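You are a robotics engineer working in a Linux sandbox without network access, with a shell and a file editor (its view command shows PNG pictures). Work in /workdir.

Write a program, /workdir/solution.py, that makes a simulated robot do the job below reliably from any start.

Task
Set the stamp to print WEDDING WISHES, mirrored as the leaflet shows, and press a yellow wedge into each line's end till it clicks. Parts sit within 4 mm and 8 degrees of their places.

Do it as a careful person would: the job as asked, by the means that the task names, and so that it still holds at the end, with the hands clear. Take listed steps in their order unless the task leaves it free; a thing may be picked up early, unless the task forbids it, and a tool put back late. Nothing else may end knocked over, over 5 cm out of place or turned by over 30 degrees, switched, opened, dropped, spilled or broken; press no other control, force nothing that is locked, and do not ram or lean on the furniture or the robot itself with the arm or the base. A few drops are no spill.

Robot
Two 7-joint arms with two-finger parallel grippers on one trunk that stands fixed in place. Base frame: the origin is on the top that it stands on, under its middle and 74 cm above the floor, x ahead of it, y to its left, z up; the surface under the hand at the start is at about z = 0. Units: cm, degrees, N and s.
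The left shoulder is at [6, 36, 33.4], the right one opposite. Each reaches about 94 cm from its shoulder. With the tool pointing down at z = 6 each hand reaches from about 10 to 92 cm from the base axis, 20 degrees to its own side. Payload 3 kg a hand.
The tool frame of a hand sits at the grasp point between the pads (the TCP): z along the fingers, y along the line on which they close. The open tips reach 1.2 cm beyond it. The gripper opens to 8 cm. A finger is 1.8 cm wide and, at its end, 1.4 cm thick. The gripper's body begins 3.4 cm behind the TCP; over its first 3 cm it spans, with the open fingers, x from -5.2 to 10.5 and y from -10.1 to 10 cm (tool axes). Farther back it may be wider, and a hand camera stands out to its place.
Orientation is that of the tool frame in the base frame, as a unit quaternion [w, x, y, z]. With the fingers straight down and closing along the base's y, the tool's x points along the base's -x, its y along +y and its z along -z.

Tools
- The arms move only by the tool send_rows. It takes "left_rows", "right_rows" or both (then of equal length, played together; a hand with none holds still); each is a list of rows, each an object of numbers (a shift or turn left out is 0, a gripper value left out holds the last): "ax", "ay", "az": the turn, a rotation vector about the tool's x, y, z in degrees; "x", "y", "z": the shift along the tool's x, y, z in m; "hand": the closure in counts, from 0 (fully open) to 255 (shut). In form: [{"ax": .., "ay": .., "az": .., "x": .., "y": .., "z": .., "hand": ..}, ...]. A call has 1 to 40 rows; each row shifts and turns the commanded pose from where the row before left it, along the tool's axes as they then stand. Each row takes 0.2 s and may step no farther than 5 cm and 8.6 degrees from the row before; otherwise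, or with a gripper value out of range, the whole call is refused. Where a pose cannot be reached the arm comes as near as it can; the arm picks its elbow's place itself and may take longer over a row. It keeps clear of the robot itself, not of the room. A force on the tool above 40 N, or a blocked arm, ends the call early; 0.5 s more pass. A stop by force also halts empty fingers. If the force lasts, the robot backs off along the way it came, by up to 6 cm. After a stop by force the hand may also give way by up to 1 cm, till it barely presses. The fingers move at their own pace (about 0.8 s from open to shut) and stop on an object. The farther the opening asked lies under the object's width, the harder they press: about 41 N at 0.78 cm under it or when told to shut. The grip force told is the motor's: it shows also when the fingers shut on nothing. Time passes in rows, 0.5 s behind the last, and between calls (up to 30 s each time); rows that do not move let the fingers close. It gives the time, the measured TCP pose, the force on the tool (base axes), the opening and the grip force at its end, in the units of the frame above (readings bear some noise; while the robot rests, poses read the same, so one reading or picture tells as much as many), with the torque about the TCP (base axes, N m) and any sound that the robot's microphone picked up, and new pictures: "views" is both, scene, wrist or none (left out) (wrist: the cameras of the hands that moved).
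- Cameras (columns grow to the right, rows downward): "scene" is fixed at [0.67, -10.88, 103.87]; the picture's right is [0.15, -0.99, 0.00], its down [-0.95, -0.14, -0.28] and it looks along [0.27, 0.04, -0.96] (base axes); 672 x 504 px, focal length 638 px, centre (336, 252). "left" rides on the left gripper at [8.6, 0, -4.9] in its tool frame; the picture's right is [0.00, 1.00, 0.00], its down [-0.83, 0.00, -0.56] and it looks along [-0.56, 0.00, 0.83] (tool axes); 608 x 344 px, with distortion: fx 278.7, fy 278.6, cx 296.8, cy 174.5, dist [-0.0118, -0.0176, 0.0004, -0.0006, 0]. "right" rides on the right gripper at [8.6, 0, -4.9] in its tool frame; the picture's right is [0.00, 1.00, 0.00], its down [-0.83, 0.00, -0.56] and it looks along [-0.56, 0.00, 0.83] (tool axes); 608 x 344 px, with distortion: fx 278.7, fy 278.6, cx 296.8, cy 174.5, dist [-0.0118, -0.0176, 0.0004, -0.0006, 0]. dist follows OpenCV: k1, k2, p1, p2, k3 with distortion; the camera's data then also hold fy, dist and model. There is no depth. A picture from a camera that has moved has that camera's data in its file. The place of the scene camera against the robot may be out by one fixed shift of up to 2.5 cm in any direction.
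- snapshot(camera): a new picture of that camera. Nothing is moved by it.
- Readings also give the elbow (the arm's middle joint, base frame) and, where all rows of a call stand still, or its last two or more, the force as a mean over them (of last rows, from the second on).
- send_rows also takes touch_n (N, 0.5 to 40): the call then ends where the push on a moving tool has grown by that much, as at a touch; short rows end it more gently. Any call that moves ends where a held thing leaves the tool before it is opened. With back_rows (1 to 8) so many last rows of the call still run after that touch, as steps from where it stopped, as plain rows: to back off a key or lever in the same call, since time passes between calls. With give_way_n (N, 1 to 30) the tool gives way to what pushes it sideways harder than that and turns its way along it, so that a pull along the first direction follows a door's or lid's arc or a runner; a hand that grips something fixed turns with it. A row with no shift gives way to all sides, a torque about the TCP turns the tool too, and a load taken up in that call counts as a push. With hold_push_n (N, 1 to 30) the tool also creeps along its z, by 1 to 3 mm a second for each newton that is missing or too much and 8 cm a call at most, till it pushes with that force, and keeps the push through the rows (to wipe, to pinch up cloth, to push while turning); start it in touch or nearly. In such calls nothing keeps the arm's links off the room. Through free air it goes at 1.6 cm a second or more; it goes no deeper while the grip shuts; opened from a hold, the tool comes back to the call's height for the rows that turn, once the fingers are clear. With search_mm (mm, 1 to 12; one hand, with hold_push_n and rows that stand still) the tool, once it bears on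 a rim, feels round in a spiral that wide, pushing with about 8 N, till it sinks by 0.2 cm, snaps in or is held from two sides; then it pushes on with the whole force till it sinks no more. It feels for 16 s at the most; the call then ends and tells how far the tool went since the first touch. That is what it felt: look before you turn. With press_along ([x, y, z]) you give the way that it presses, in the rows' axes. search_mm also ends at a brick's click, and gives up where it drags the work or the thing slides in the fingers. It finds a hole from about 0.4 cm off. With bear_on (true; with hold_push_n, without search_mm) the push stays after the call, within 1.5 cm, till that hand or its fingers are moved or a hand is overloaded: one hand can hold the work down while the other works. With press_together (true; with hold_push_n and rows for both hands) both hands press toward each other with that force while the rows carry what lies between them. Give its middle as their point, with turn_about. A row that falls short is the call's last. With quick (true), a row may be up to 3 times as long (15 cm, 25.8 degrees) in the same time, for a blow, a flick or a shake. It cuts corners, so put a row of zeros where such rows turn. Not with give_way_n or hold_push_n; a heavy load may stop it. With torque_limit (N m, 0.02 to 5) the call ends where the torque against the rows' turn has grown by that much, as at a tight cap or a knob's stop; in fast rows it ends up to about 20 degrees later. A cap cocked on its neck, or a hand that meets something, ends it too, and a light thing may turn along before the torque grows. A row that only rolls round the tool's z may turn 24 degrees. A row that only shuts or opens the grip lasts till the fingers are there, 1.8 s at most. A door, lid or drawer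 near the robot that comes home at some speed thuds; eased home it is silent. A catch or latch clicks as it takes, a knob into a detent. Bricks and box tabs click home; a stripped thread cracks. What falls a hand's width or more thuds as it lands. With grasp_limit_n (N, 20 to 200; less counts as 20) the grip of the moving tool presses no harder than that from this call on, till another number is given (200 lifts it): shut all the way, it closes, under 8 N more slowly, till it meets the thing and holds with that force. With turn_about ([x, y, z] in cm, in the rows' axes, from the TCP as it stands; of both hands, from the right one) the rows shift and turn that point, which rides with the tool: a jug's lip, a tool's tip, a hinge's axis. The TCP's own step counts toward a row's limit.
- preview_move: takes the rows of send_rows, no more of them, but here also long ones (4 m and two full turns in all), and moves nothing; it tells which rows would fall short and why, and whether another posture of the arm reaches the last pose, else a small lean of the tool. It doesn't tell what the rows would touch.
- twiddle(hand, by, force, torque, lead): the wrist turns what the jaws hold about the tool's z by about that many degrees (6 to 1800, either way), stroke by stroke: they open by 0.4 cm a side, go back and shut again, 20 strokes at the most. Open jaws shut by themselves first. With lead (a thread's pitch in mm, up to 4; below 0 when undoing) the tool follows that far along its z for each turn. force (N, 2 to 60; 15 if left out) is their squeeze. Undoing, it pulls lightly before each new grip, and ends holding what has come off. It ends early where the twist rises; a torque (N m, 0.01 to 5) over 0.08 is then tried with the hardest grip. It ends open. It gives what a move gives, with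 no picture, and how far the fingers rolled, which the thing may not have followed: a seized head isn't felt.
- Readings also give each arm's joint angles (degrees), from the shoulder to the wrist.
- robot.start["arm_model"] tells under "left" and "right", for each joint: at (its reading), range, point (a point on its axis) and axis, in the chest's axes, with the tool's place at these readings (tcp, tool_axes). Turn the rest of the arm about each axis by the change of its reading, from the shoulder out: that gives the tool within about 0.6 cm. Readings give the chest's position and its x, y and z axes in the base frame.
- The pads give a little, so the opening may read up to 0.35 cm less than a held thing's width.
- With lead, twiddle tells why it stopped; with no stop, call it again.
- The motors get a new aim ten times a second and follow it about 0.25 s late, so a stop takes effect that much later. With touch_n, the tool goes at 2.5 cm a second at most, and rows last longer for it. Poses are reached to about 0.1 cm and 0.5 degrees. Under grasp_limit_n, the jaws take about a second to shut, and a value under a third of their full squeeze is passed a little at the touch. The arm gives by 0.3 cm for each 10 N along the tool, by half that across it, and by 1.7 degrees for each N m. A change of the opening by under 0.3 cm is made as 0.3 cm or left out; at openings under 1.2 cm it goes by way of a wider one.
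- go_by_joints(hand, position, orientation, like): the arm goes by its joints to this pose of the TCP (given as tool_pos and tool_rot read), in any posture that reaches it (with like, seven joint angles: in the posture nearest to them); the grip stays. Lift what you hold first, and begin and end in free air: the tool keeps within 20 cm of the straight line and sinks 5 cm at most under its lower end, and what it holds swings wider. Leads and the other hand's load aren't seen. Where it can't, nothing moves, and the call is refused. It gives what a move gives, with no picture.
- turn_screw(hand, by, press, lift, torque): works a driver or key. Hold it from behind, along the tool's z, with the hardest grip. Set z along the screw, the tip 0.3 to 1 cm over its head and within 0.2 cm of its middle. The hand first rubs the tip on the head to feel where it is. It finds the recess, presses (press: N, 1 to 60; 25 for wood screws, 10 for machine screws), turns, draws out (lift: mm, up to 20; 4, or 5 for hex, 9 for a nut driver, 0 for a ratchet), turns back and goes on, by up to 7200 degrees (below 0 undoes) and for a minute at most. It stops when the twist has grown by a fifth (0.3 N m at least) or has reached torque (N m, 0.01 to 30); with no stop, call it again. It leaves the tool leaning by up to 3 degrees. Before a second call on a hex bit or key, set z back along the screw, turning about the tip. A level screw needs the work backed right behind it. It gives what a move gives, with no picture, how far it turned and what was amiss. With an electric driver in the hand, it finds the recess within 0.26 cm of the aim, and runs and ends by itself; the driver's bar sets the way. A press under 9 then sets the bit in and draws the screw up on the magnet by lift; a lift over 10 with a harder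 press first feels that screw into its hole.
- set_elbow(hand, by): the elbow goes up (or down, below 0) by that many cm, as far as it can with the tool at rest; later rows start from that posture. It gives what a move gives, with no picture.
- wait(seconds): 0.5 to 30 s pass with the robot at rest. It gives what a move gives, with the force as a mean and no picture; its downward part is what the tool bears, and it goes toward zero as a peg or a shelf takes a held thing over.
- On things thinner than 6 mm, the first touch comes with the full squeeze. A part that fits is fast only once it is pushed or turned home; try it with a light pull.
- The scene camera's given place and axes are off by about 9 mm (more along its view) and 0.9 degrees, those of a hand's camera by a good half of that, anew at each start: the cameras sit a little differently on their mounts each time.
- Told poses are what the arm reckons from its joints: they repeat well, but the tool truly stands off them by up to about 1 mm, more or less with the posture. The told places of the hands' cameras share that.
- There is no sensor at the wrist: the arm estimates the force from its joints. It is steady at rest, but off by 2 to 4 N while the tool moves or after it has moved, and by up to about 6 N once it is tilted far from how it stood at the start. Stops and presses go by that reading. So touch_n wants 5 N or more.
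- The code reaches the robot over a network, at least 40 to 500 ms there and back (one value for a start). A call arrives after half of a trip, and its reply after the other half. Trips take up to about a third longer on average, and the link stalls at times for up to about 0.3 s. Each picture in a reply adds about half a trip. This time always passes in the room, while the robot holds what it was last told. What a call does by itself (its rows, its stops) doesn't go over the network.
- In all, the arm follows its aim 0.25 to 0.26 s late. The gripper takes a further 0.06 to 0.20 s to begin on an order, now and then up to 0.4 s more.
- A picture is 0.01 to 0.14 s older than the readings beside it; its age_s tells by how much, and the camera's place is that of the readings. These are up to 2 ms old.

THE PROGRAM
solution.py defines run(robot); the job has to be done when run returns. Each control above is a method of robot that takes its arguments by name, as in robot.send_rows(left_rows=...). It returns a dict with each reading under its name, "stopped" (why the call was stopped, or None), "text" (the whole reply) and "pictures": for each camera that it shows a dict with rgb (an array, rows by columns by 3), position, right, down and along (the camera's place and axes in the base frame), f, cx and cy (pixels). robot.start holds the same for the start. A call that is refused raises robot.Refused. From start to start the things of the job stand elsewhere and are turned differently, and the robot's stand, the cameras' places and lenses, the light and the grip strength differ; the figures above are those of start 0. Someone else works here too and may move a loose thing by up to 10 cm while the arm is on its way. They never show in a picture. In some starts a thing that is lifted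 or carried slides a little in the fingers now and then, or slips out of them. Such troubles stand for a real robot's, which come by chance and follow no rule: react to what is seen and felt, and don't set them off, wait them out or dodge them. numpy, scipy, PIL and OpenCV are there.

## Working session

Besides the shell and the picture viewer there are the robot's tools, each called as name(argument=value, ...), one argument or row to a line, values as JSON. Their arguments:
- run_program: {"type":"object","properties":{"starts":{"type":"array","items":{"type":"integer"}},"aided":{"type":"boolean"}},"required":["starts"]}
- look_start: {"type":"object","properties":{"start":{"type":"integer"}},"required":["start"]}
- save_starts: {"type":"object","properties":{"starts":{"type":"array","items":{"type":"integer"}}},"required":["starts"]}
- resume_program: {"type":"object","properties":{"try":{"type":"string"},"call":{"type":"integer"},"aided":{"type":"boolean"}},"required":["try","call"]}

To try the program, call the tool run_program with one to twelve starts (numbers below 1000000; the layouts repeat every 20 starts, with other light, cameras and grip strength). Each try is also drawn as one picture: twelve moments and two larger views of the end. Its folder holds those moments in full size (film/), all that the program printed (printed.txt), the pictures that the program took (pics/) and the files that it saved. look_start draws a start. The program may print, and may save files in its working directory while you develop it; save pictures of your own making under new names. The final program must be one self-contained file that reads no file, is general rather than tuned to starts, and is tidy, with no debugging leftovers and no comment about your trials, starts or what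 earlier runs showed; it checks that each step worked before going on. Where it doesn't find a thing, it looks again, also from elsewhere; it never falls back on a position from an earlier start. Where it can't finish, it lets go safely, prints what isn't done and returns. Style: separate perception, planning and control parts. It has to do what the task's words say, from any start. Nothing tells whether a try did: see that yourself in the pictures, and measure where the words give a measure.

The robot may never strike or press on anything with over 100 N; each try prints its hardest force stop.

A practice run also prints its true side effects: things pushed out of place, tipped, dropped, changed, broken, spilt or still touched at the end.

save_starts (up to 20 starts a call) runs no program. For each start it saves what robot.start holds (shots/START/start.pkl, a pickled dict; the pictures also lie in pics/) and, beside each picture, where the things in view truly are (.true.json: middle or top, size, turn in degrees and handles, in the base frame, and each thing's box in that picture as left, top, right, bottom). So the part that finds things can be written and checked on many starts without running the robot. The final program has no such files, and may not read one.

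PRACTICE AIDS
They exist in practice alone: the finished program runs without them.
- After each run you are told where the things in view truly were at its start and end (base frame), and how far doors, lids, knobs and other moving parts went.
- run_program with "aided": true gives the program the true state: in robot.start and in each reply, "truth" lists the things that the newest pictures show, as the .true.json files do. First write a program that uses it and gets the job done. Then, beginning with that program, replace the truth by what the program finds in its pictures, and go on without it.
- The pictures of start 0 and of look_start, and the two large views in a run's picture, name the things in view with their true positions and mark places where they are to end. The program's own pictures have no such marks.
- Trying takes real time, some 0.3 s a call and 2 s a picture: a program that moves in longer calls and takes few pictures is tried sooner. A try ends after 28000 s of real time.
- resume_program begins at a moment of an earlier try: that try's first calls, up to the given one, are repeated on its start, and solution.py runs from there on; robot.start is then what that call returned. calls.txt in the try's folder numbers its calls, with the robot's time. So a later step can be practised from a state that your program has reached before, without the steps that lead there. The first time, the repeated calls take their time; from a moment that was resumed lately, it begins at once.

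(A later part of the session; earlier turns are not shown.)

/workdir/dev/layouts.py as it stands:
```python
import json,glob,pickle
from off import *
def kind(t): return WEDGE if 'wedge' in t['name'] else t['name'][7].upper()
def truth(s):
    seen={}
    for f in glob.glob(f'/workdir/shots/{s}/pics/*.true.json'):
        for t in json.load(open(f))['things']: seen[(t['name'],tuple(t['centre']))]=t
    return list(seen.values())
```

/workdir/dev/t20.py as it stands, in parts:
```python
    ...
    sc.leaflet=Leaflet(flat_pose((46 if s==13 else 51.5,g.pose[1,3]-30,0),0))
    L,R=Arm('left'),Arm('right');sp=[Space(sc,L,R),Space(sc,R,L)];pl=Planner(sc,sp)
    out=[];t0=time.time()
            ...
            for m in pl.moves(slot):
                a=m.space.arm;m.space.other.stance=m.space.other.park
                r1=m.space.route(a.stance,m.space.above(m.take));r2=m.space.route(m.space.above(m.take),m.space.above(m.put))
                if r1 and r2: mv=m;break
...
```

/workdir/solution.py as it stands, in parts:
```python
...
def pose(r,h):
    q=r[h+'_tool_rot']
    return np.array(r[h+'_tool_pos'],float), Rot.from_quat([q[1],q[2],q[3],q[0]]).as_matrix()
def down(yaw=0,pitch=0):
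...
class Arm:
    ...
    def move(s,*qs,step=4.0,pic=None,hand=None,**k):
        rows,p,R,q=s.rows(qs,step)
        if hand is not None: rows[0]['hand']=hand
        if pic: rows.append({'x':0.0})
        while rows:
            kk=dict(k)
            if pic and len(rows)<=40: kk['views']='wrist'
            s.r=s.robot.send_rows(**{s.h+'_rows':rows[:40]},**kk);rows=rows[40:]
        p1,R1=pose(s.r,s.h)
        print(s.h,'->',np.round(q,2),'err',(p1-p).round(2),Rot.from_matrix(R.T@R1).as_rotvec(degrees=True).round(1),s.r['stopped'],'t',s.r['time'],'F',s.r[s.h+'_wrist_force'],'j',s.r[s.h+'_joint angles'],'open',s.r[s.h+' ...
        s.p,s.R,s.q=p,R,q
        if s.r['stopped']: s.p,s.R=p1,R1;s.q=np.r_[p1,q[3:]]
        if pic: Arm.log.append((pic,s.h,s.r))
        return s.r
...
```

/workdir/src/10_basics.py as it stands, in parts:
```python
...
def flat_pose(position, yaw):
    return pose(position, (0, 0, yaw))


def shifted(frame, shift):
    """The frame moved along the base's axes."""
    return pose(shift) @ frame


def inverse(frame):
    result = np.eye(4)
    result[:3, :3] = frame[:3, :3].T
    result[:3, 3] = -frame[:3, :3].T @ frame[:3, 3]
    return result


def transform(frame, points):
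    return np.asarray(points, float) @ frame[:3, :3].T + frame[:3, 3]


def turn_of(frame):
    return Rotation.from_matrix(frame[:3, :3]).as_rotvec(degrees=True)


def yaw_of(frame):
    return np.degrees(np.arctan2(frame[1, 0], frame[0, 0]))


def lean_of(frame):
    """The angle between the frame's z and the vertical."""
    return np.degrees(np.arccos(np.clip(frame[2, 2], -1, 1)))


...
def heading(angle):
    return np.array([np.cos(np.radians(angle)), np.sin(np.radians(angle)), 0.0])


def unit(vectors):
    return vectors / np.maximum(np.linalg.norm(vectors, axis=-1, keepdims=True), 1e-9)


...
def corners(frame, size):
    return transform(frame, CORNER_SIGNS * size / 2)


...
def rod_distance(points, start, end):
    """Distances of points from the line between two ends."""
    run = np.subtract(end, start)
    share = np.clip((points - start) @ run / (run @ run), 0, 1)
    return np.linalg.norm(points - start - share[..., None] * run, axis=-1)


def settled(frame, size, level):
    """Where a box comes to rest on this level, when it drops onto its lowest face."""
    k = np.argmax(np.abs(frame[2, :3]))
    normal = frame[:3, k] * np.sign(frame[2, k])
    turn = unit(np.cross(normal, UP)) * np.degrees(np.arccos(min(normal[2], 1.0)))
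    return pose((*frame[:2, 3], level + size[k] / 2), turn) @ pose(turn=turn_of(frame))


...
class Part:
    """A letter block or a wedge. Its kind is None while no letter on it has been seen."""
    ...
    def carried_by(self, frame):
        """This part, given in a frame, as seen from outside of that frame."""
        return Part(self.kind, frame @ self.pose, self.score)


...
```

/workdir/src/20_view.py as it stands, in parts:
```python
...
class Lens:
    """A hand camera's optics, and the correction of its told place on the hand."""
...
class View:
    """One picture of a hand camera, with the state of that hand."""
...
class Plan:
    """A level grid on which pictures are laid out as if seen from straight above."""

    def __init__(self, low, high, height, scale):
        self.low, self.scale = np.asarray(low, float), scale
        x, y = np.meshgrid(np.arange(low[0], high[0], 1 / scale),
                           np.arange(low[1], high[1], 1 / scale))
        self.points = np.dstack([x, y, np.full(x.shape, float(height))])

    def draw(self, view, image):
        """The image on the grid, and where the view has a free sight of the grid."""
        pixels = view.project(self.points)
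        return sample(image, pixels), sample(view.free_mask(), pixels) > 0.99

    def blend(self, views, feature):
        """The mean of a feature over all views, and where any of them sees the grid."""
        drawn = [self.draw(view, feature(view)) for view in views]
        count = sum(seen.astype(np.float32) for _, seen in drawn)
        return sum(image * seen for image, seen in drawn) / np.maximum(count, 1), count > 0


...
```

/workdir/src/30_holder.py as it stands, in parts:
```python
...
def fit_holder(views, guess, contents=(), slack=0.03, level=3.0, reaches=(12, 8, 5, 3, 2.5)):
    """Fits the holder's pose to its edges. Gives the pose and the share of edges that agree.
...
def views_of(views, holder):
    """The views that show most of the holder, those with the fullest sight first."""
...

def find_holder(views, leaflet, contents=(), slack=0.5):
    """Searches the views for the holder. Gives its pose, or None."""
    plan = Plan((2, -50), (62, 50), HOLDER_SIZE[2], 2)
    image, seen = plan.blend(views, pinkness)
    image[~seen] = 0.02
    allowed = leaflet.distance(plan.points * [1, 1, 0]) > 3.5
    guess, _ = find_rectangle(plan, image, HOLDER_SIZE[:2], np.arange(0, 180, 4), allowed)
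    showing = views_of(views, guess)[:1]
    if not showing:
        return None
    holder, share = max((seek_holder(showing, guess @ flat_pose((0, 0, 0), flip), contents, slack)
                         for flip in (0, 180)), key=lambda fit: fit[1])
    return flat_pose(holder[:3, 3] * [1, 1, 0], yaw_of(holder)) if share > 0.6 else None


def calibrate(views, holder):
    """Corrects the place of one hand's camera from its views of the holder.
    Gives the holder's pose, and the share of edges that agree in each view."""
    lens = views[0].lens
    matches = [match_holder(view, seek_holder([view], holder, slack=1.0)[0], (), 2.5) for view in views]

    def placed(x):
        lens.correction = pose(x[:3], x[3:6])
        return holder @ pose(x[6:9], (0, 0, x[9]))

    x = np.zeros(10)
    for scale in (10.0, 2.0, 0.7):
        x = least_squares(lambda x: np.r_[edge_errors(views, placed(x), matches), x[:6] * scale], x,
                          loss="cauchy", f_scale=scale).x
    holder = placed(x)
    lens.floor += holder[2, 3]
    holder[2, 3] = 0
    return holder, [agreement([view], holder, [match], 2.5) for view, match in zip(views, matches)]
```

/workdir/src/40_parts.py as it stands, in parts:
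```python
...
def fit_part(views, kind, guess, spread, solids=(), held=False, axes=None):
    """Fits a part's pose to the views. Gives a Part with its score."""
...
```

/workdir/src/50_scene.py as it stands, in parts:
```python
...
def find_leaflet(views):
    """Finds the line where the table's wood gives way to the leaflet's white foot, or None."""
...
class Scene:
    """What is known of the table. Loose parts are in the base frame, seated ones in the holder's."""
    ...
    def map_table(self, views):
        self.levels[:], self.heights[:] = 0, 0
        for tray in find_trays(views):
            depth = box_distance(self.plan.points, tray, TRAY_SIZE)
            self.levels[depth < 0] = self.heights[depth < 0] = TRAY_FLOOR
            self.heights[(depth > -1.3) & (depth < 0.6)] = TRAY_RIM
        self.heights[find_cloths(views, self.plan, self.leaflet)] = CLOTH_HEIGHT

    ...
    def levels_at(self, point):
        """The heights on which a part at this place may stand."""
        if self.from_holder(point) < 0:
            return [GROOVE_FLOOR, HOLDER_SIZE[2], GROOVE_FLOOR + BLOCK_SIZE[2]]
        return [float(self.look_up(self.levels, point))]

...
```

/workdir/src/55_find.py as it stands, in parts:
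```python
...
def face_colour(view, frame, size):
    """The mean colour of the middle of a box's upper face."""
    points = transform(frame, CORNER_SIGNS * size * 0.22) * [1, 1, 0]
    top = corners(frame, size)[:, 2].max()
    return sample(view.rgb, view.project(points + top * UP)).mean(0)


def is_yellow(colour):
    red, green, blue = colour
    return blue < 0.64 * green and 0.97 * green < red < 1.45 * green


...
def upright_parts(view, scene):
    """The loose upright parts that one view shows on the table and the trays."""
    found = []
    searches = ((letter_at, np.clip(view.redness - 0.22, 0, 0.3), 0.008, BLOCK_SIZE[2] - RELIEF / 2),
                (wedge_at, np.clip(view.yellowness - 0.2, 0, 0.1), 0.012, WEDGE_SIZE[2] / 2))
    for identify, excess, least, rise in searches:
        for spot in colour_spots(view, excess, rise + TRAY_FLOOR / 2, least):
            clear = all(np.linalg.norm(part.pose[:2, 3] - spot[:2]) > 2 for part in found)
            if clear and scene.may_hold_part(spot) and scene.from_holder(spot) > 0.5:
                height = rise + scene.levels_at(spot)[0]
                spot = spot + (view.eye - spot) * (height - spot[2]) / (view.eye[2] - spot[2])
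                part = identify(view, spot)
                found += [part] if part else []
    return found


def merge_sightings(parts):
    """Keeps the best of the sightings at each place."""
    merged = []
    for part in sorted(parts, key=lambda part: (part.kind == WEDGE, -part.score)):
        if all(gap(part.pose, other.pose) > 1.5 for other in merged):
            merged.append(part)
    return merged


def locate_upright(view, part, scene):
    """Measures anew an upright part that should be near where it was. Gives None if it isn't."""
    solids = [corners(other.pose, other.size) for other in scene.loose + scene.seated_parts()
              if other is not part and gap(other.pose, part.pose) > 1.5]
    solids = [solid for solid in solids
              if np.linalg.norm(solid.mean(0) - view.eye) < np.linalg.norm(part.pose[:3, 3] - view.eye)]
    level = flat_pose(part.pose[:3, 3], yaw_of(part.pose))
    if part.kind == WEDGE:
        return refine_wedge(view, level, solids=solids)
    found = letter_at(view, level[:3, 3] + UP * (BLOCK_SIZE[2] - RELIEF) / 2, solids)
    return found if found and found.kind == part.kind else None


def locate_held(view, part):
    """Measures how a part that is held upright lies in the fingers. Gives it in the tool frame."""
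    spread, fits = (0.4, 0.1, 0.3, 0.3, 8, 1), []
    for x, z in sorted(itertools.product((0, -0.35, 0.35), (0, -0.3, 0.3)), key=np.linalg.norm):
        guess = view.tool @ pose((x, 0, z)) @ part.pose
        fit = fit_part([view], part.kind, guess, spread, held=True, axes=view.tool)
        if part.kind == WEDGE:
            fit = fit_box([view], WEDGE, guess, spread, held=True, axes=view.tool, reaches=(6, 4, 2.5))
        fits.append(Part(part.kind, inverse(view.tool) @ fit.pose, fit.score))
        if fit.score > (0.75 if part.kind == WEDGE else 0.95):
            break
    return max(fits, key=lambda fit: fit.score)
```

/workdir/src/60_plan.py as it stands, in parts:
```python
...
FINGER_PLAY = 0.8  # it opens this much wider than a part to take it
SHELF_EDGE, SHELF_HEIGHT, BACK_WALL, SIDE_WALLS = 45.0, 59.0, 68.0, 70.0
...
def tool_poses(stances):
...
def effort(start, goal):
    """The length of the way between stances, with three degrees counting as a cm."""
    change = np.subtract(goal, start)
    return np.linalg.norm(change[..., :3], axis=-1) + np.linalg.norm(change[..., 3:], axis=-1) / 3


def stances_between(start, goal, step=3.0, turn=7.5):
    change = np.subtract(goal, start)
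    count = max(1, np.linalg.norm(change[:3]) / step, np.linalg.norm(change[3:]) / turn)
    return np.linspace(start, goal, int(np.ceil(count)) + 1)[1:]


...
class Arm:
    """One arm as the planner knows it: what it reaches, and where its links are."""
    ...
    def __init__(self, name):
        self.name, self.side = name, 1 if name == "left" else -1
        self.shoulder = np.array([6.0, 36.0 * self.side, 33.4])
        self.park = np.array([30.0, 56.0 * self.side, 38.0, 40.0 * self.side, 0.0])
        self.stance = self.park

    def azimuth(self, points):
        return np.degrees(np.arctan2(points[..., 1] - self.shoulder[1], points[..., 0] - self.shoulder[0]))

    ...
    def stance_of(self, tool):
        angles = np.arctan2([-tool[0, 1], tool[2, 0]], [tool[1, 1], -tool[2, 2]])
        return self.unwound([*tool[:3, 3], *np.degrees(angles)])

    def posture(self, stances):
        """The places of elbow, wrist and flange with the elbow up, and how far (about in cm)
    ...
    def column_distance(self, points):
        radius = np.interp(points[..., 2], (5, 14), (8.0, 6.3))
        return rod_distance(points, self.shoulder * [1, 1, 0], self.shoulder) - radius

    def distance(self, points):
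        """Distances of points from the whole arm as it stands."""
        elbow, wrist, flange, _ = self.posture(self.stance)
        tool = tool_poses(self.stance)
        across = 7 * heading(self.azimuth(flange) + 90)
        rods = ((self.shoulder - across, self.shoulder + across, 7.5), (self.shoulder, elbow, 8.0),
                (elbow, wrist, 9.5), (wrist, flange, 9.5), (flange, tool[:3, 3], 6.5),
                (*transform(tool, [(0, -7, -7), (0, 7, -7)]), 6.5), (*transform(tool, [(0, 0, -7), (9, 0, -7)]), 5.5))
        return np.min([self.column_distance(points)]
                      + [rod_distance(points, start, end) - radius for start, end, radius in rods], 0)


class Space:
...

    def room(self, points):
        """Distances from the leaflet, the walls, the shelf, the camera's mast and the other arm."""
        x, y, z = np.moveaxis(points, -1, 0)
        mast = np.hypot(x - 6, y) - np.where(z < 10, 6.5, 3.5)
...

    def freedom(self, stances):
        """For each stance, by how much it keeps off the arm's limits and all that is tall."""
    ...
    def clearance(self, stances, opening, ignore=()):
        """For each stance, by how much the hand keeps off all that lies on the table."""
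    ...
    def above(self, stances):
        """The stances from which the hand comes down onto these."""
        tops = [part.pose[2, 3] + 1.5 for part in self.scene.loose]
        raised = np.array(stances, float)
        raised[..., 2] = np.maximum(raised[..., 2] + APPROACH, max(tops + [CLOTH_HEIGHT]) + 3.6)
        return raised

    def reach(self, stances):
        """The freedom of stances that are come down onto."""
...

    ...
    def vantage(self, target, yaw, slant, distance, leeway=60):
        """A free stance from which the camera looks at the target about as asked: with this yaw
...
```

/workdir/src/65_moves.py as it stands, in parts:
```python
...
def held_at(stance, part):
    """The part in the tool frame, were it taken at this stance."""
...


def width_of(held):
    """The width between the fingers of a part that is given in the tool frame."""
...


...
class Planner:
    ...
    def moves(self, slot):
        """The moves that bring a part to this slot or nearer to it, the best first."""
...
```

```bash
cd /workdir && python3 - <<'E'
p='src/60_plan.py';s=open(p).read()
s=s.replace("        self.stance = self.park\n","")
a=s.index("    def distance(self, points):\n        \"\"\"Distances of points from the whole arm");b=s.index("    def room(self, points):")
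s=s[:a]+'''    def rods(self, stance):
        """The arm at this stance as rods (start, end, radius), with some room round it."""
        elbow, wrist, flange, _ = self.posture(stance)
        tool, across = tool_poses(stance), 7 * heading(self.azimuth(flange) + 90)
        return ((self.shoulder - across, self.shoulder + across, 7.5), (self.shoulder, elbow, 8.0),
                (elbow, wrist, 9.5), (wrist, flange, 9.5), (flange, tool[:3, 3], 6.5),
                (*transform(tool, [(0, -7, -7), (0, 7, -7)]), 6.5),
                (*transform(tool, [(0, 0, -7), (9, 0, -7)]), 5.5))


class Space:
    """Where an arm may go in the scene, while the other arm rests at a stance."""

    def __init__(self, scene, arm, other, other_stance):
        self.scene, self.arm, self.other = scene, arm, other
        self.rods = other.rods(other_stance)

'''+s[b:]
s=s.replace('''        return np.min([self.scene.leaflet.distance(points) - 0.5, BACK_WALL - x, SIDE_WALLS - np.abs(y), mast,
                       np.maximum(SHELF_EDGE - x, SHELF_HEIGHT - z), self.other.distance(points)], 0)
''','''        return np.min([self.scene.leaflet.distance(points) - 0.5, BACK_WALL - x, SIDE_WALLS - np.abs(y), mast,
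                       np.maximum(SHELF_EDGE - x, SHELF_HEIGHT - z), self.other.column_distance(points)]
                      + [rod_distance(points, start, end) - radius for start, end, radius in self.rods], 0)
''')
open(p,'w').write(s)
p='dev/t20.py';s=open(p).read()
s=s.replace("Space(sc,L,R),Space(sc,R,L)","Space(sc,L,R,R.park),Space(sc,R,L,L.park)").replace(";m.space.other.stance=m.space.other.park","").replace("route(a.stance","route(a.park")
open(p,'w').write(s)
p='src/55_find.py';s=open(p).read()
s+='''def locate_seated(view, slot, holder):
    """Measures the part that should sit in a slot. Gives it in the holder's frame, or None."""
    guess = holder @ slot.pose
    if slot.kind == WEDGE:
        return slot if is_yellow(face_colour(view, guess, WEDGE_SIZE)) else None
    fit = fit_part([view], slot.kind, guess, (0.3, 0.05, 0.2, 2, 2, 2), axes=holder).carried_by(inverse(holder))
    off = inverse(slot.pose) @ fit.pose
    return fit if fit.score > 0.88 and np.abs(off[:3, 3]).max() < 0.35 and lean_of(off) < 6 else None


'''
open(p,'w').write(s)
E
cat > src/70_hand.py <<'E'
# =====================================================================================
# Control
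# =====================================================================================

GRIP_FORCE, WEDGE_GRIP_FORCE = 30, 45
TOUCH_FORCE = 8


class Trouble(Exception):
    """A step didn't work; the job goes on from the state that it left."""


class Dropped(Trouble):
    """The fingers have lost their part."""


class Hand:
    """Moves one hand, and keeps track of its commanded pose (aim) and of what it holds."""

    def __init__(self, robot, arm):
        self.robot, self.arm, self.name = robot, arm, arm.name
        self.lens = Lens(robot.start["pictures"][self.name])
        self.held = None  # a Part in the tool frame
        self.read(robot.start)
        self.aim = self.tool

    def read(self, reply):
        w, x, y, z = reply[f"{self.name}_tool_rot"]
        self.told = pose(reply[f"{self.name}_tool_pos"], Rotation.from_quat([x, y, z, w]).as_rotvec(degrees=True))
        self.opening = reply[f"{self.name}_opening"]
        self.push = reply[f"{self.name}_wrist_force"][2]
        self.reply = reply

    @property
    def tool(self):
        return shifted(self.told, -self.lens.floor * UP)

    @property
    def stance(self):
        return self.arm.stance_of(self.tool)

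    def rows(self, poses):
        steps = [inverse(a) @ b for a, b in zip([self.aim, *poses], poses)]
        return [dict(zip(("x", "y", "z", "ax", "ay", "az"), map(float, [*step[:3, 3] / 100, *turn_of(step)])))
                for step in steps]

    def send(self, poses, opening=None, look=False, **options):
        """Takes the aim through these poses, a row each. Gives whether a touch ended that early."""
        poses = list(poses) + [poses[-1]] * look
        for first in range(0, len(poses), 40):
            rows = self.rows(poses[first:first + 40])
            if opening is not None:
                rows[0]["hand"] = int(np.clip(round((8 - opening) * 255 / 8), 0, 255))
            views = "wrist" if look and first + 40 >= len(poses) else "none"
            self.read(self.robot.send_rows(**{f"{self.name}_rows": rows}, views=views, **options))
            stopped = self.reply["stopped"]
            touched = bool(stopped) and "row's line" in stopped
            if touched:
                line = unit((poses[-1] - self.aim)[:3, 3])
                self.aim = shifted(self.aim, line * (line @ (self.tool - self.aim)[:3, 3]))
            else:
                self.aim = self.tool if stopped else poses[first:first + 40][-1]
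            if self.held is not None and self.opening < width_of(self.held) - 0.6:
                raise Dropped(f"the {self.held.kind} slipped out of the {self.name} hand")
            if touched:
                return True
            if stopped:
                raise Trouble(stopped)
        return False

    def view(self):
        """The picture that the last move took."""
        view = View(self.reply["pictures"][self.name], self.lens, self.told, self.opening)
        if self.held is not None:
            view.held = corners(self.held.pose, self.held.size + 0.3)
        return view

    def travel(self, stances, **options):
        """Goes through free air along these corners, with a halt at each."""
        path, step = [self.stance], 4.0 if self.held is None else 3.0
        for corner in stances:
            path += [path[-1]] * (len(path) > 1) + list(stances_between(path[-1], corner, step, 7.0))
        self.send(tool_poses(path[1:]), **options)

    def can_travel(self, stances):
        """Whether the robot itself finds every pose along these corners in reach."""
        path = [self.stance]
        for corner in stances:
            path += list(stances_between(path[-1], corner, 20, 40))
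        reply = self.robot.preview_move(**{f"{self.name}_rows": self.rows(tool_poses(path[1:41]))})
        return "fall short" not in reply["text"]

    def glide(self, aim, step, **options):
        """Takes the aim straight to a pose."""
        change = inverse(self.aim) @ aim
        shift, turn = change[:3, 3], turn_of(change)
        count = int(np.ceil(max(1, np.linalg.norm(shift) / step, np.linalg.norm(turn) / 5)))
        return self.send([self.aim @ pose(shift * k / count, turn * k / count) for k in range(1, count + 1)],
                         **options)

    def steer(self, target, step=1.5, **options):
        """Moves the aim by as much as the tool stands off the target."""
        return self.glide(target @ inverse(self.tool) @ self.aim, step, **options)

    def rise(self, height, **options):
        """Goes straight up to this height, if it is lower."""
        self.glide(shifted(self.aim, UP * max(height - self.aim[2, 3], 0)), 1.2, **options)

    def sink(self, height, touch=TOUCH_FORCE):
        """Goes straight down to this height, or till it touches. Gives how far above it ends."""
        self.glide(shifted(self.aim, UP * (height - self.tool[2, 3])), 0.4, touch_n=touch)
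        return self.tool[2, 3] - height

    def grip(self, force):
        self.send([self.aim], opening=0, grasp_limit_n=force)

    def release(self, opening):
        self.held = None
        self.send([self.aim], opening=opening)


E
cat > src/80_job.py <<'E'
SURVEY_PLACES = ((41, 43), (27, 43), (27, 20), (40, 20))  # for the left hand; mirrored for the right
CALIBRATION_VIEWS = ((0, 0, 24), (70, 30, 19), (0, 34, 15), (-70, 30, 19), (-140, 25, 19))  # yaw, slant, distance
LEAD = 0.3  # a block goes down this far from its neighbour, and is then slid up to it
HOVER = 0.3
RELEASE_OPENING = 2.7
PRESS_LIMIT = 33


class Unfinished(Exception):
    """The job can't go on."""


class Job:
    def __init__(self, robot):
        self.scene = Scene()
        left, right = Arm("left"), Arm("right")
        self.hands = {arm: Hand(robot, arm) for arm in (right, left)}
        self.spaces = {arm: Space(self.scene, arm, other, other.park) for arm, other in ((right, left), (left, right))}
        self.planner = Planner(self.scene, list(self.spaces.values()))

    # ---- Getting about ----

    def leave_start(self):
        """Draws both hands out from between the leaflet and the shelf, and parks one of them."""
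        for hand in self.hands.values():
            x, y, z, yaw, pitch = hand.stance
            if x > 39:
                hand.travel([(back, y, min(z, 28), yaw, pitch) for back in (max(x - 4, 39), 39)])
        for other, hand in itertools.permutations(self.hands.values()):
            route = Space(self.scene, hand.arm, other.arm, other.stance).route(hand.stance, hand.arm.park)
            if route:
                return hand.travel(route, opening=0)
        raise Unfinished("the arms are in each other's way")

    def park(self, hand):
        if effort(hand.stance, hand.arm.park) > 3:
            self.go(hand, hand.arm.park)

    def make_way(self, hand):
        self.park(self.hands[self.spaces[hand.arm].other])

    def go(self, hand, stance, **options):
        route = self.spaces[hand.arm].route(hand.stance, stance)
        if route is None:
            raise Trouble(f"the {hand.name} hand has no free way to {np.round(stance)}")
        hand.travel(route, **options)

    def look(self, hand, target, yaw, slant, distance, leeway=60):
        """A list with a view of the target, taken about as asked; empty where none can be had."""
        self.make_way(hand)
        space = self.spaces[hand.arm]
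        stance = space.vantage(np.array(target, float), yaw, slant, distance, leeway)
        route = None if stance is None else space.route(hand.stance, stance)
        if route is None or not hand.can_travel(route):
            return []
        hand.travel(route, look=True, opening=0)
        return [hand.view()]

    # ---- Learning the scene ----

    def explore(self):
        """Finds the leaflet and the holder, calibrates both cameras on it, and finds the parts."""
        surveys = {hand: [view for x, y in SURVEY_PLACES for view in self.look(hand, (x, y * hand.arm.side, 0), 0, 0, 30)]
                   for hand in self.hands.values()}
        views = sum(surveys.values(), [])
        self.scene.leaflet = find_leaflet(views) or self.scene.leaflet
        self.scene.holder = find_holder(views, self.scene.leaflet)
        for hand in reversed(surveys):
            self.calibrate(hand, surveys[hand])
        self.scene.map_table(views)
        self.scene.loose = merge_sightings([part for view in views for part in upright_parts(view, self.scene)])

    def calibrate(self, hand, survey):
        for _ in range(3):
            top = transform(self.scene.holder, HOLDER_SIZE * UP)
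            views = [view for yaw, slant, distance in CALIBRATION_VIEWS
                     for view in self.look(hand, top, hand.arm.azimuth(top) + yaw * hand.arm.side, slant, distance)]
            holder, shares = calibrate(views + views_of(survey, self.scene.holder), self.scene.holder)
            if sum(share > 0.6 for share in shares[:len(views)]) >= 3:
                self.scene.holder = holder
                return
        raise Unfinished("calibration")

    def notice(self, view):
        """Adds the upright parts that a view shows, where they aren't known yet."""
        for part in upright_parts(view, self.scene):
            if not any(known.kind == part.kind and gap(known.pose, part.pose) < 1 for known in self.scene.loose):
                self.scene.loose = [known for known in self.scene.loose if gap(known.pose, part.pose) > 1.7] + [part]

    # ---- Moving one part ----

    def choose(self, slot):
        """The best move for this slot that the robot can carry out, or None."""
        for move in itertools.islice(self.planner.moves(slot), 12):
            hand, space = self.hands[move.space.arm], move.space
            over_take, over_put = space.above(move.take), space.above(move.put)
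            there, on = space.route(hand.stance, over_take), space.route(over_take, over_put)
            if there and on:
                self.make_way(hand)
                if hand.can_travel([*there, move.take, over_take, *on, move.put]):
                    return move
        return None

    def take(self, hand, move):
        space, part = move.space, move.part
        grip = held_at(move.take, part)
        opening = width_of(grip) + FINGER_PLAY
        self.go(hand, space.above(move.take), opening=opening, look=True)
        view = hand.view()
        found = locate_upright(view, part, self.scene)
        if found is None:
            self.scene.loose.remove(part)
            self.notice(view)
            raise Trouble(f"the {part.kind} isn't where it was")
        if part.kind in REVERSIBLE and found.pose[:3, 0] @ part.pose[:3, 0] < 0:
            found.pose = found.pose @ flat_pose((0, 0, 0), 180)
        part.pose = found.pose
        self.notice(view)
        take = hand.arm.stance_of(part.pose @ inverse(grip.pose))
        if space.clearance(take, opening, [part])[0] < -0.15 or space.reach(take)[0] < -0.4:
            raise Trouble(f"the {part.kind} can't be taken as planned")
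        hand.steer(tool_poses([*take[:2], take[2] + 2.6, *take[3:]]))
        hand.steer(tool_poses([*take[:2], take[2] + 2.6, *take[3:]]))
        if hand.sink(take[2]) > 0.35:
            raise Trouble(f"the fingers met something over the {part.kind}")
        hand.grip(WEDGE_GRIP_FORCE if part.kind == WEDGE else GRIP_FORCE)
        if abs(hand.opening - width_of(grip) + 0.1) > 0.25:
            raise Trouble(f"the fingers didn't close on the {part.kind}")
        self.scene.loose.remove(part)
        hand.held = Part(part.kind, shifted(grip.pose, (inverse(hand.tool) @ part.pose - grip.pose)[:3, 3] * [1, 0, 1]))
        hand.rise(space.above(take)[2])

    def set_down(self, hand, put):
        """Lowers the held part onto the table at this stance, and lets it go."""
        over = self.spaces[hand.arm].above(put)
        self.go(hand, over)
        hand.steer(tool_poses([*put[:2], put[2] + 1.2, *put[3:]]))
        hand.sink(put[2] - 0.05)
        part = hand.held.carried_by(hand.tool)
        part.pose = settled(part.pose, part.size, self.scene.levels_at(put[:3])[0])
        hand.release(width_of(hand.held) + FINGER_PLAY)
        self.scene.loose.append(part)
        hand.rise(over[2])

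    def track_holder(self, view):
        """Measures the holder anew in a close view. Gives whether it is about where it was."""
        holder, share = fit_holder([view], self.scene.holder, self.scene.seated.values(), 0.03, 0.3, (8, 5, 3, 2.5))
        if share < 0.65 or gap(holder, self.scene.holder) > 0.5:
            return False
        self.scene.holder = flat_pose(holder[:3, 3] * [1, 1, 0], yaw_of(holder))
        return True

    def seat(self, hand, slot, put):
        """Puts the held part into its slot, lets it go and looks whether it sits there."""
        over = self.spaces[hand.arm].above(put)
        self.go(hand, over, look=True)
        view = hand.view()
        if not self.track_holder(view):
            raise Trouble("the holder isn't where it was")
        seen = locate_held(view, hand.held)
        if seen.score > 0.9:
            hand.held = seen
        self.insert(hand, slot)
        if slot.kind == WEDGE:
            self.press(hand, self.tool_for(hand, slot)[2, 3])
        else:
            hand.steer(shifted(self.tool_for(hand, slot, -0.04), 0.15 * UP), 0.15)
        hand.steer(shifted(hand.tool, UP * (self.tool_for(hand, slot)[2, 3] - hand.tool[2, 3])))
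        hand.release(RELEASE_OPENING)
        hand.rise(over[2], look=True)
        view = hand.view()
        self.scene.seated[slot] = slot
        self.track_holder(view)
        seated = locate_seated(view, slot, self.scene.holder)
        if seated is None:
            raise Unfinished(f"the {slot.kind} doesn't sit in its place")
        self.scene.seated[slot] = seated

    def tool_for(self, hand, slot, back=0.0, aside=0.0):
        """The tool's pose with the held part in its slot, or so far back along the line and aside."""
        return self.scene.holder @ slot.pose @ pose((-back, aside, 0)) @ inverse(hand.held.pose)

    def insert(self, hand, slot):
        """Lowers the held part into the groove, trying a little aside where it meets the rim."""
        depth, lead = HOLDER_SIZE[2] - GROOVE_FLOOR, 0.0 if slot.kind == WEDGE else LEAD
        for aside in (0, 0.07, -0.07, 0.14, -0.14):
            for dither in (0, 0, 0.04, -0.04, 0.07):
                target = self.tool_for(hand, slot, lead + dither, aside)
                hand.steer(shifted(target, (depth + HOVER) * UP), 1.0)
                off = inverse(target) @ hand.tool
                if abs(off[1, 3]) < 0.03 and abs(yaw_of(off)) < 0.6 and (lead or abs(off[0, 3]) < 0.07):
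                    break
            if hand.sink(target[2, 3] + 0.15) < 0.35:
                return
            hand.rise(target[2, 3] + depth + HOVER)
        raise Trouble(f"the {slot.kind} doesn't go into the groove")

    @staticmethod
    def press(hand, height):
        """Pushes down in small steps from this height on. Gives whether the wedge clicked."""
        clicked = False
        for depth in np.arange(0.2, 1.7, 0.2):
            hand.glide(shifted(hand.aim, UP * (height - depth - hand.aim[2, 3])), 0.2)
            clicked = bool(hand.reply.get("heard"))
            if clicked or hand.push > PRESS_LIMIT:
                break
        hand.rise(hand.tool[2, 3])
        return clicked

    # ---- The whole job ----

    def fill(self, slot):
        for _ in range(8):
            if slot in self.scene.seated:
                return
            move = self.choose(slot)
            if move is None:
                print("no move for", slot.kind)
                return
            hand = self.hands[move.space.arm]
            try:
                self.take(hand, move)
                if move.seats:
                    self.seat(hand, slot, move.put)
                else:
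                    self.set_down(hand, move.put)
            except Trouble as trouble:
                print(trouble)
                if hand.held is not None:
                    raise Unfinished(str(trouble))
                hand.send([hand.aim], opening=3.0)
                hand.rise(8)

    def run(self):
        self.leave_start()
        self.explore()
        for slot in SLOTS:
            self.fill(slot)
        for hand in self.hands.values():
            self.park(hand)


def run(robot):
    try:
        Job(robot).run()
    except Unfinished as reason:
        print("Not done:", reason)
E
cat > dev/debug_tail.py <<'E'


# ---- DEV ONLY ----
import pickle, time, traceback, functools
_LOG = open("log.txt", "w"); _VIEWS = []; _ST = {}
def _log(*a): print(*a, file=_LOG, flush=True)
_print = print
def _f(x):
    if isinstance(x, Part): return f"{x.kind}{np.round(x.pose[:3,3],2).tolist()} turn{np.round(turn_of(x.pose),1).tolist()} s{x.score:.2f}"
    if isinstance(x, np.ndarray): return str(np.round(x[:3, 3], 2).tolist()) + f" yaw {yaw_of(x):.1f} lean {lean_of(x):.1f}" if x.shape == (4, 4) else str(np.round(x, 2).tolist())
    if isinstance(x, (float, np.floating)): return f"{x:.2f}"
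    if isinstance(x, (list, tuple)): return "(" + ", ".join(map(_f, x)) + ")"
    if isinstance(x, Hand): return x.name
    if isinstance(x, View): return f"view{getattr(x, 'n', '')}"
    if isinstance(x, Move): return f"{x.space.arm.name} {_f(x.part)} {_f(x.take)} > {_f(x.put)} seats={x.seats}"
    if isinstance(x, (Job, Scene)): return ""
    return str(x)
class _Robot:
    def __init__(s, r): s.r = r; s.start = r.start; s.Refused = r.Refused; s.n = 0
    def __getattr__(s, name):
        def call(**k):
            out = getattr(s.r, name)(**k); s.n += 1
            if out.get("truth"): _ST["truth"] = out["truth"]
            if name == "send_rows":
                h = "left" if "left_rows" in k else "right"; hand = [x for x in _ST["job"].hands.values() if x.name == h][0]
                w, x, y, z = out[h + "_tool_rot"]; st = hand.arm.stance_of(pose(out[h + "_tool_pos"], Rotation.from_quat([x, y, z, w]).as_rotvec(degrees=True)))
                de = np.linalg.norm(hand.arm.posture(st)[0] - out[h + "_elbow"])
                _log(f"      #{s.n} t{out['time']} {h[0]} {len(k[h+'_rows'])}r {_f(st)} o{out[h+'_opening']} F{out[h+'_wrist_force']} j{np.round(out[h+'_joint angles']).astype(int).tolist()} de{de:.0f}", out.get("heard") or "", out["stopped"] or "", "SHORT " + out["text"][:300] if "short" in out["text"] else "")
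            elif name != "preview_move" or "short" in out["text"]: _log(f"      #{s.n}", name, out["text"][:300])
            return out
        return call
def _trace(owner, name, enter=False):
    fn = owner[name] if isinstance(owner, dict) else owner.__dict__.get(name)
    if fn is None: return
    static = isinstance(fn, staticmethod); fn = fn.__func__ if static else fn
    @functools.wraps(fn)
    def wrapped(*a, **k):
        if enter: _log(">", name, *[_f(x) for x in a[:4]])
        t = time.process_time(); out = fn(*a, **k)
        if out is not None or not enter: _log("  =", name, _f(a[0]) if isinstance(a[0], (View, list)) else "", _f(out), f"[{time.process_time()-t:.1f}s]")
        return out
    if isinstance(owner, dict): owner[name] = wrapped
    else: setattr(owner, name, staticmethod(wrapped) if static else wrapped)
_view = Hand.view
def _v(self):
    v = _view(self); v.n = len(_VIEWS); job = _ST["job"]; sc = job.scene
    pic = dict(self.reply["pictures"][self.name]); pic["rgb"] = cv2.imencode(".png", pic["rgb"])[1]
    pk = lambda p: None if p is None else (p.kind, p.pose.copy(), p.score)
    _VIEWS.append(dict(hand=self.name, pic=pic, told=self.told, opening=self.opening, held=pk(self.held), corr=self.lens.correction.copy(), floor=self.lens.floor,
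        holder=sc.holder, leaflet=sc.leaflet.frame, loose=[pk(p) for p in sc.loose], seated={SLOTS.index(k): pk(p) for k, p in sc.seated.items()}, truth=self.reply.get("truth"), call=self.robot.n))
    _log(f"    view{v.n} {self.name} held", _f(self.held))
    return v
Hand.view = _v
for _n in ("take", "seat", "set_down", "insert", "press", "calibrate", "search", "recover", "find_holder_again", "inspect", "identify", "press_home"): _trace(Job, _n, True)
for _n in ("choose", "track_holder"): _trace(Job, _n)
for _n in ("locate_upright", "locate_held", "locate_seated", "calibrate", "find_holder", "merge_sightings", "locate_part", "strays"):
    if _n in globals(): _trace(globals(), _n)
_init = Job.__init__
def _i(self, robot): _ST["job"] = self; _init(self, robot)
Job.__init__ = _i
_run = run
def print(*a, **k):
    _print(*a, **k)
    if "file" not in k: _print("!!", *a, file=_LOG, flush=True)
def run(robot):
    t = time.time()
    try: _run(_Robot(robot))
    except Exception: print(traceback.format_exc()[-1500:])
    sc = _ST["job"].scene
    pickle.dump(dict(views=_VIEWS, truth=robot.start.get("truth"), levels=(sc.levels * 10).round().astype(np.uint8), heights=(sc.heights * 10).round().astype(np.uint8)), open("views.pkl", "wb"))
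    print(f"seated {len(sc.seated)} views {len(_VIEWS)} real {time.time()-t:.0f}s")
E
cat > dev/build.sh <<'E'
#!/bin/bash
cd /workdir && cat src/[0-9]*.py > solution.py && { [ "$1" = final ] || cat dev/debug_tail.py >> solution.py; } && python3 -c "import ast;ast.parse(open('/workdir/solution.py').read())" && wc -l solution.py
E
dev/build.sh && cd dev && python3 t20.py 4 | cut -c1-300
```

```text
1700 solution.py
4 2.5 Wrv12 Erv21 Dr [Dr [36, -46, 2, 0, 15]>[34, -15, 2, 30, 15]] Dlv21 [Ir [29, 28, 2, 7, 15]>[40, 3, 2, 0, 15]] Il Nl [Gr [43, 18, 2, -7, 0]>[40, 3, 2, 60, 0]] Gl [Wr [29, -40, 3, 4, 30]>[40, 0, 2, 0, 30]] Wl Ir [Sr [29, -46, 2, -81, 30]>[34, -15, 2, -60, 30]] Slv21 [Hr [36, -40, 2, -3, 15]>[40, 
```

run_program(
  starts=[4],
  aided=true,
)

```text
start 4: the program ran to its end; ended at 152 s after 99 calls; force stops 0; side effects: st letter is still touched; picture: runs/011_start4/film.png
truly, at the start (base frame, cm): type holder middle [29.1, -7.0, 1.4], turned 34.0 degrees; letter w block middle [29.0, -39.5, 1.5], turned -86.0 degrees; letter e block middle [32.0, 11.1, 1.5], turned -112.0 degrees; letter d block middle [36.0, -46.5, 1.5], turned -90.0 degrees; letter d block middle [37.9, 21.8, 1.5], turned 152.0 degrees; letter i block middle [28.6, 28.5, 1.5], turned -173.0 degrees; letter n block middle [36.0, -32.5, 1.5], turned -86.0 degrees; letter g block middle [43.0, 18.5, 1.5], turned -97.0 degrees; letter w block middle [51.3, -41.2, 1.1], turned -170.0 degrees; letter i block middle [29.2, 36.8, 1.1], turned 55.0 degrees; letter s block middle [29.0, -46.5, 1.5], turned -81.0 degrees; letter h block middle [36.0, -39.5, 1.5], turned -93.0 degrees; letter e block middle [27.1, 14.8, 1.5], turned 169.0 degrees; letter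 s block middle [36.7, 33.6, 1.1], turned 36.0 degrees; locking wedge middle [43.0, 11.5, 1.3], turned -90.0 degrees; locking wedge middle [29.0, -32.5, 1.3], turned -90.0 degrees
truly, at the end (base frame, cm): type holder middle [29.2, -7.0, 1.4], turned 33.0 degrees; letter e block middle [31.7, -2.9, 3.0], turned 34.0 degrees; letter d block middle [30.2, -4.1, 4.4], turned 34.0 degrees; letter i block middle [28.6, 28.5, 1.5], turned -173.0 degrees; letter g block middle [43.0, 18.5, 1.5], turned -97.0 degrees; letter w block middle [33.3, -1.9, 2.9], turned 33.0 degrees; letter i block middle [29.2, 36.8, 1.1], turned 55.0 degrees; letter e block middle [27.1, 14.8, 1.5], turned 169.0 degrees; letter s block middle [36.7, 33.6, 1.1], turned 36.0 degrees; locking wedge middle [43.0, 11.5, 1.3], turned -90.0 degrees; blue letter tray middle [36.0, 18.5, 0.6], turned -90.0 degrees; stamp leaflet middle [61.7, -12.0, 13.3], turned -89.0 degrees; green letter tray middle [36.0, -39.5, 0.6], turned -90.0 degrees; napkin middle [35.6, 50.8, 2.0], its own corners [[32.5, 60.3, 0.1], [31.4, 53.1, 0.8], [35.3, 37.7, 0.1], [39.8, 59.1, 0.1]], 29% lying open
the D doesn't go into the groove
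Not done: the D doesn't go into the groove
seated 2 views 26 real 137s
```

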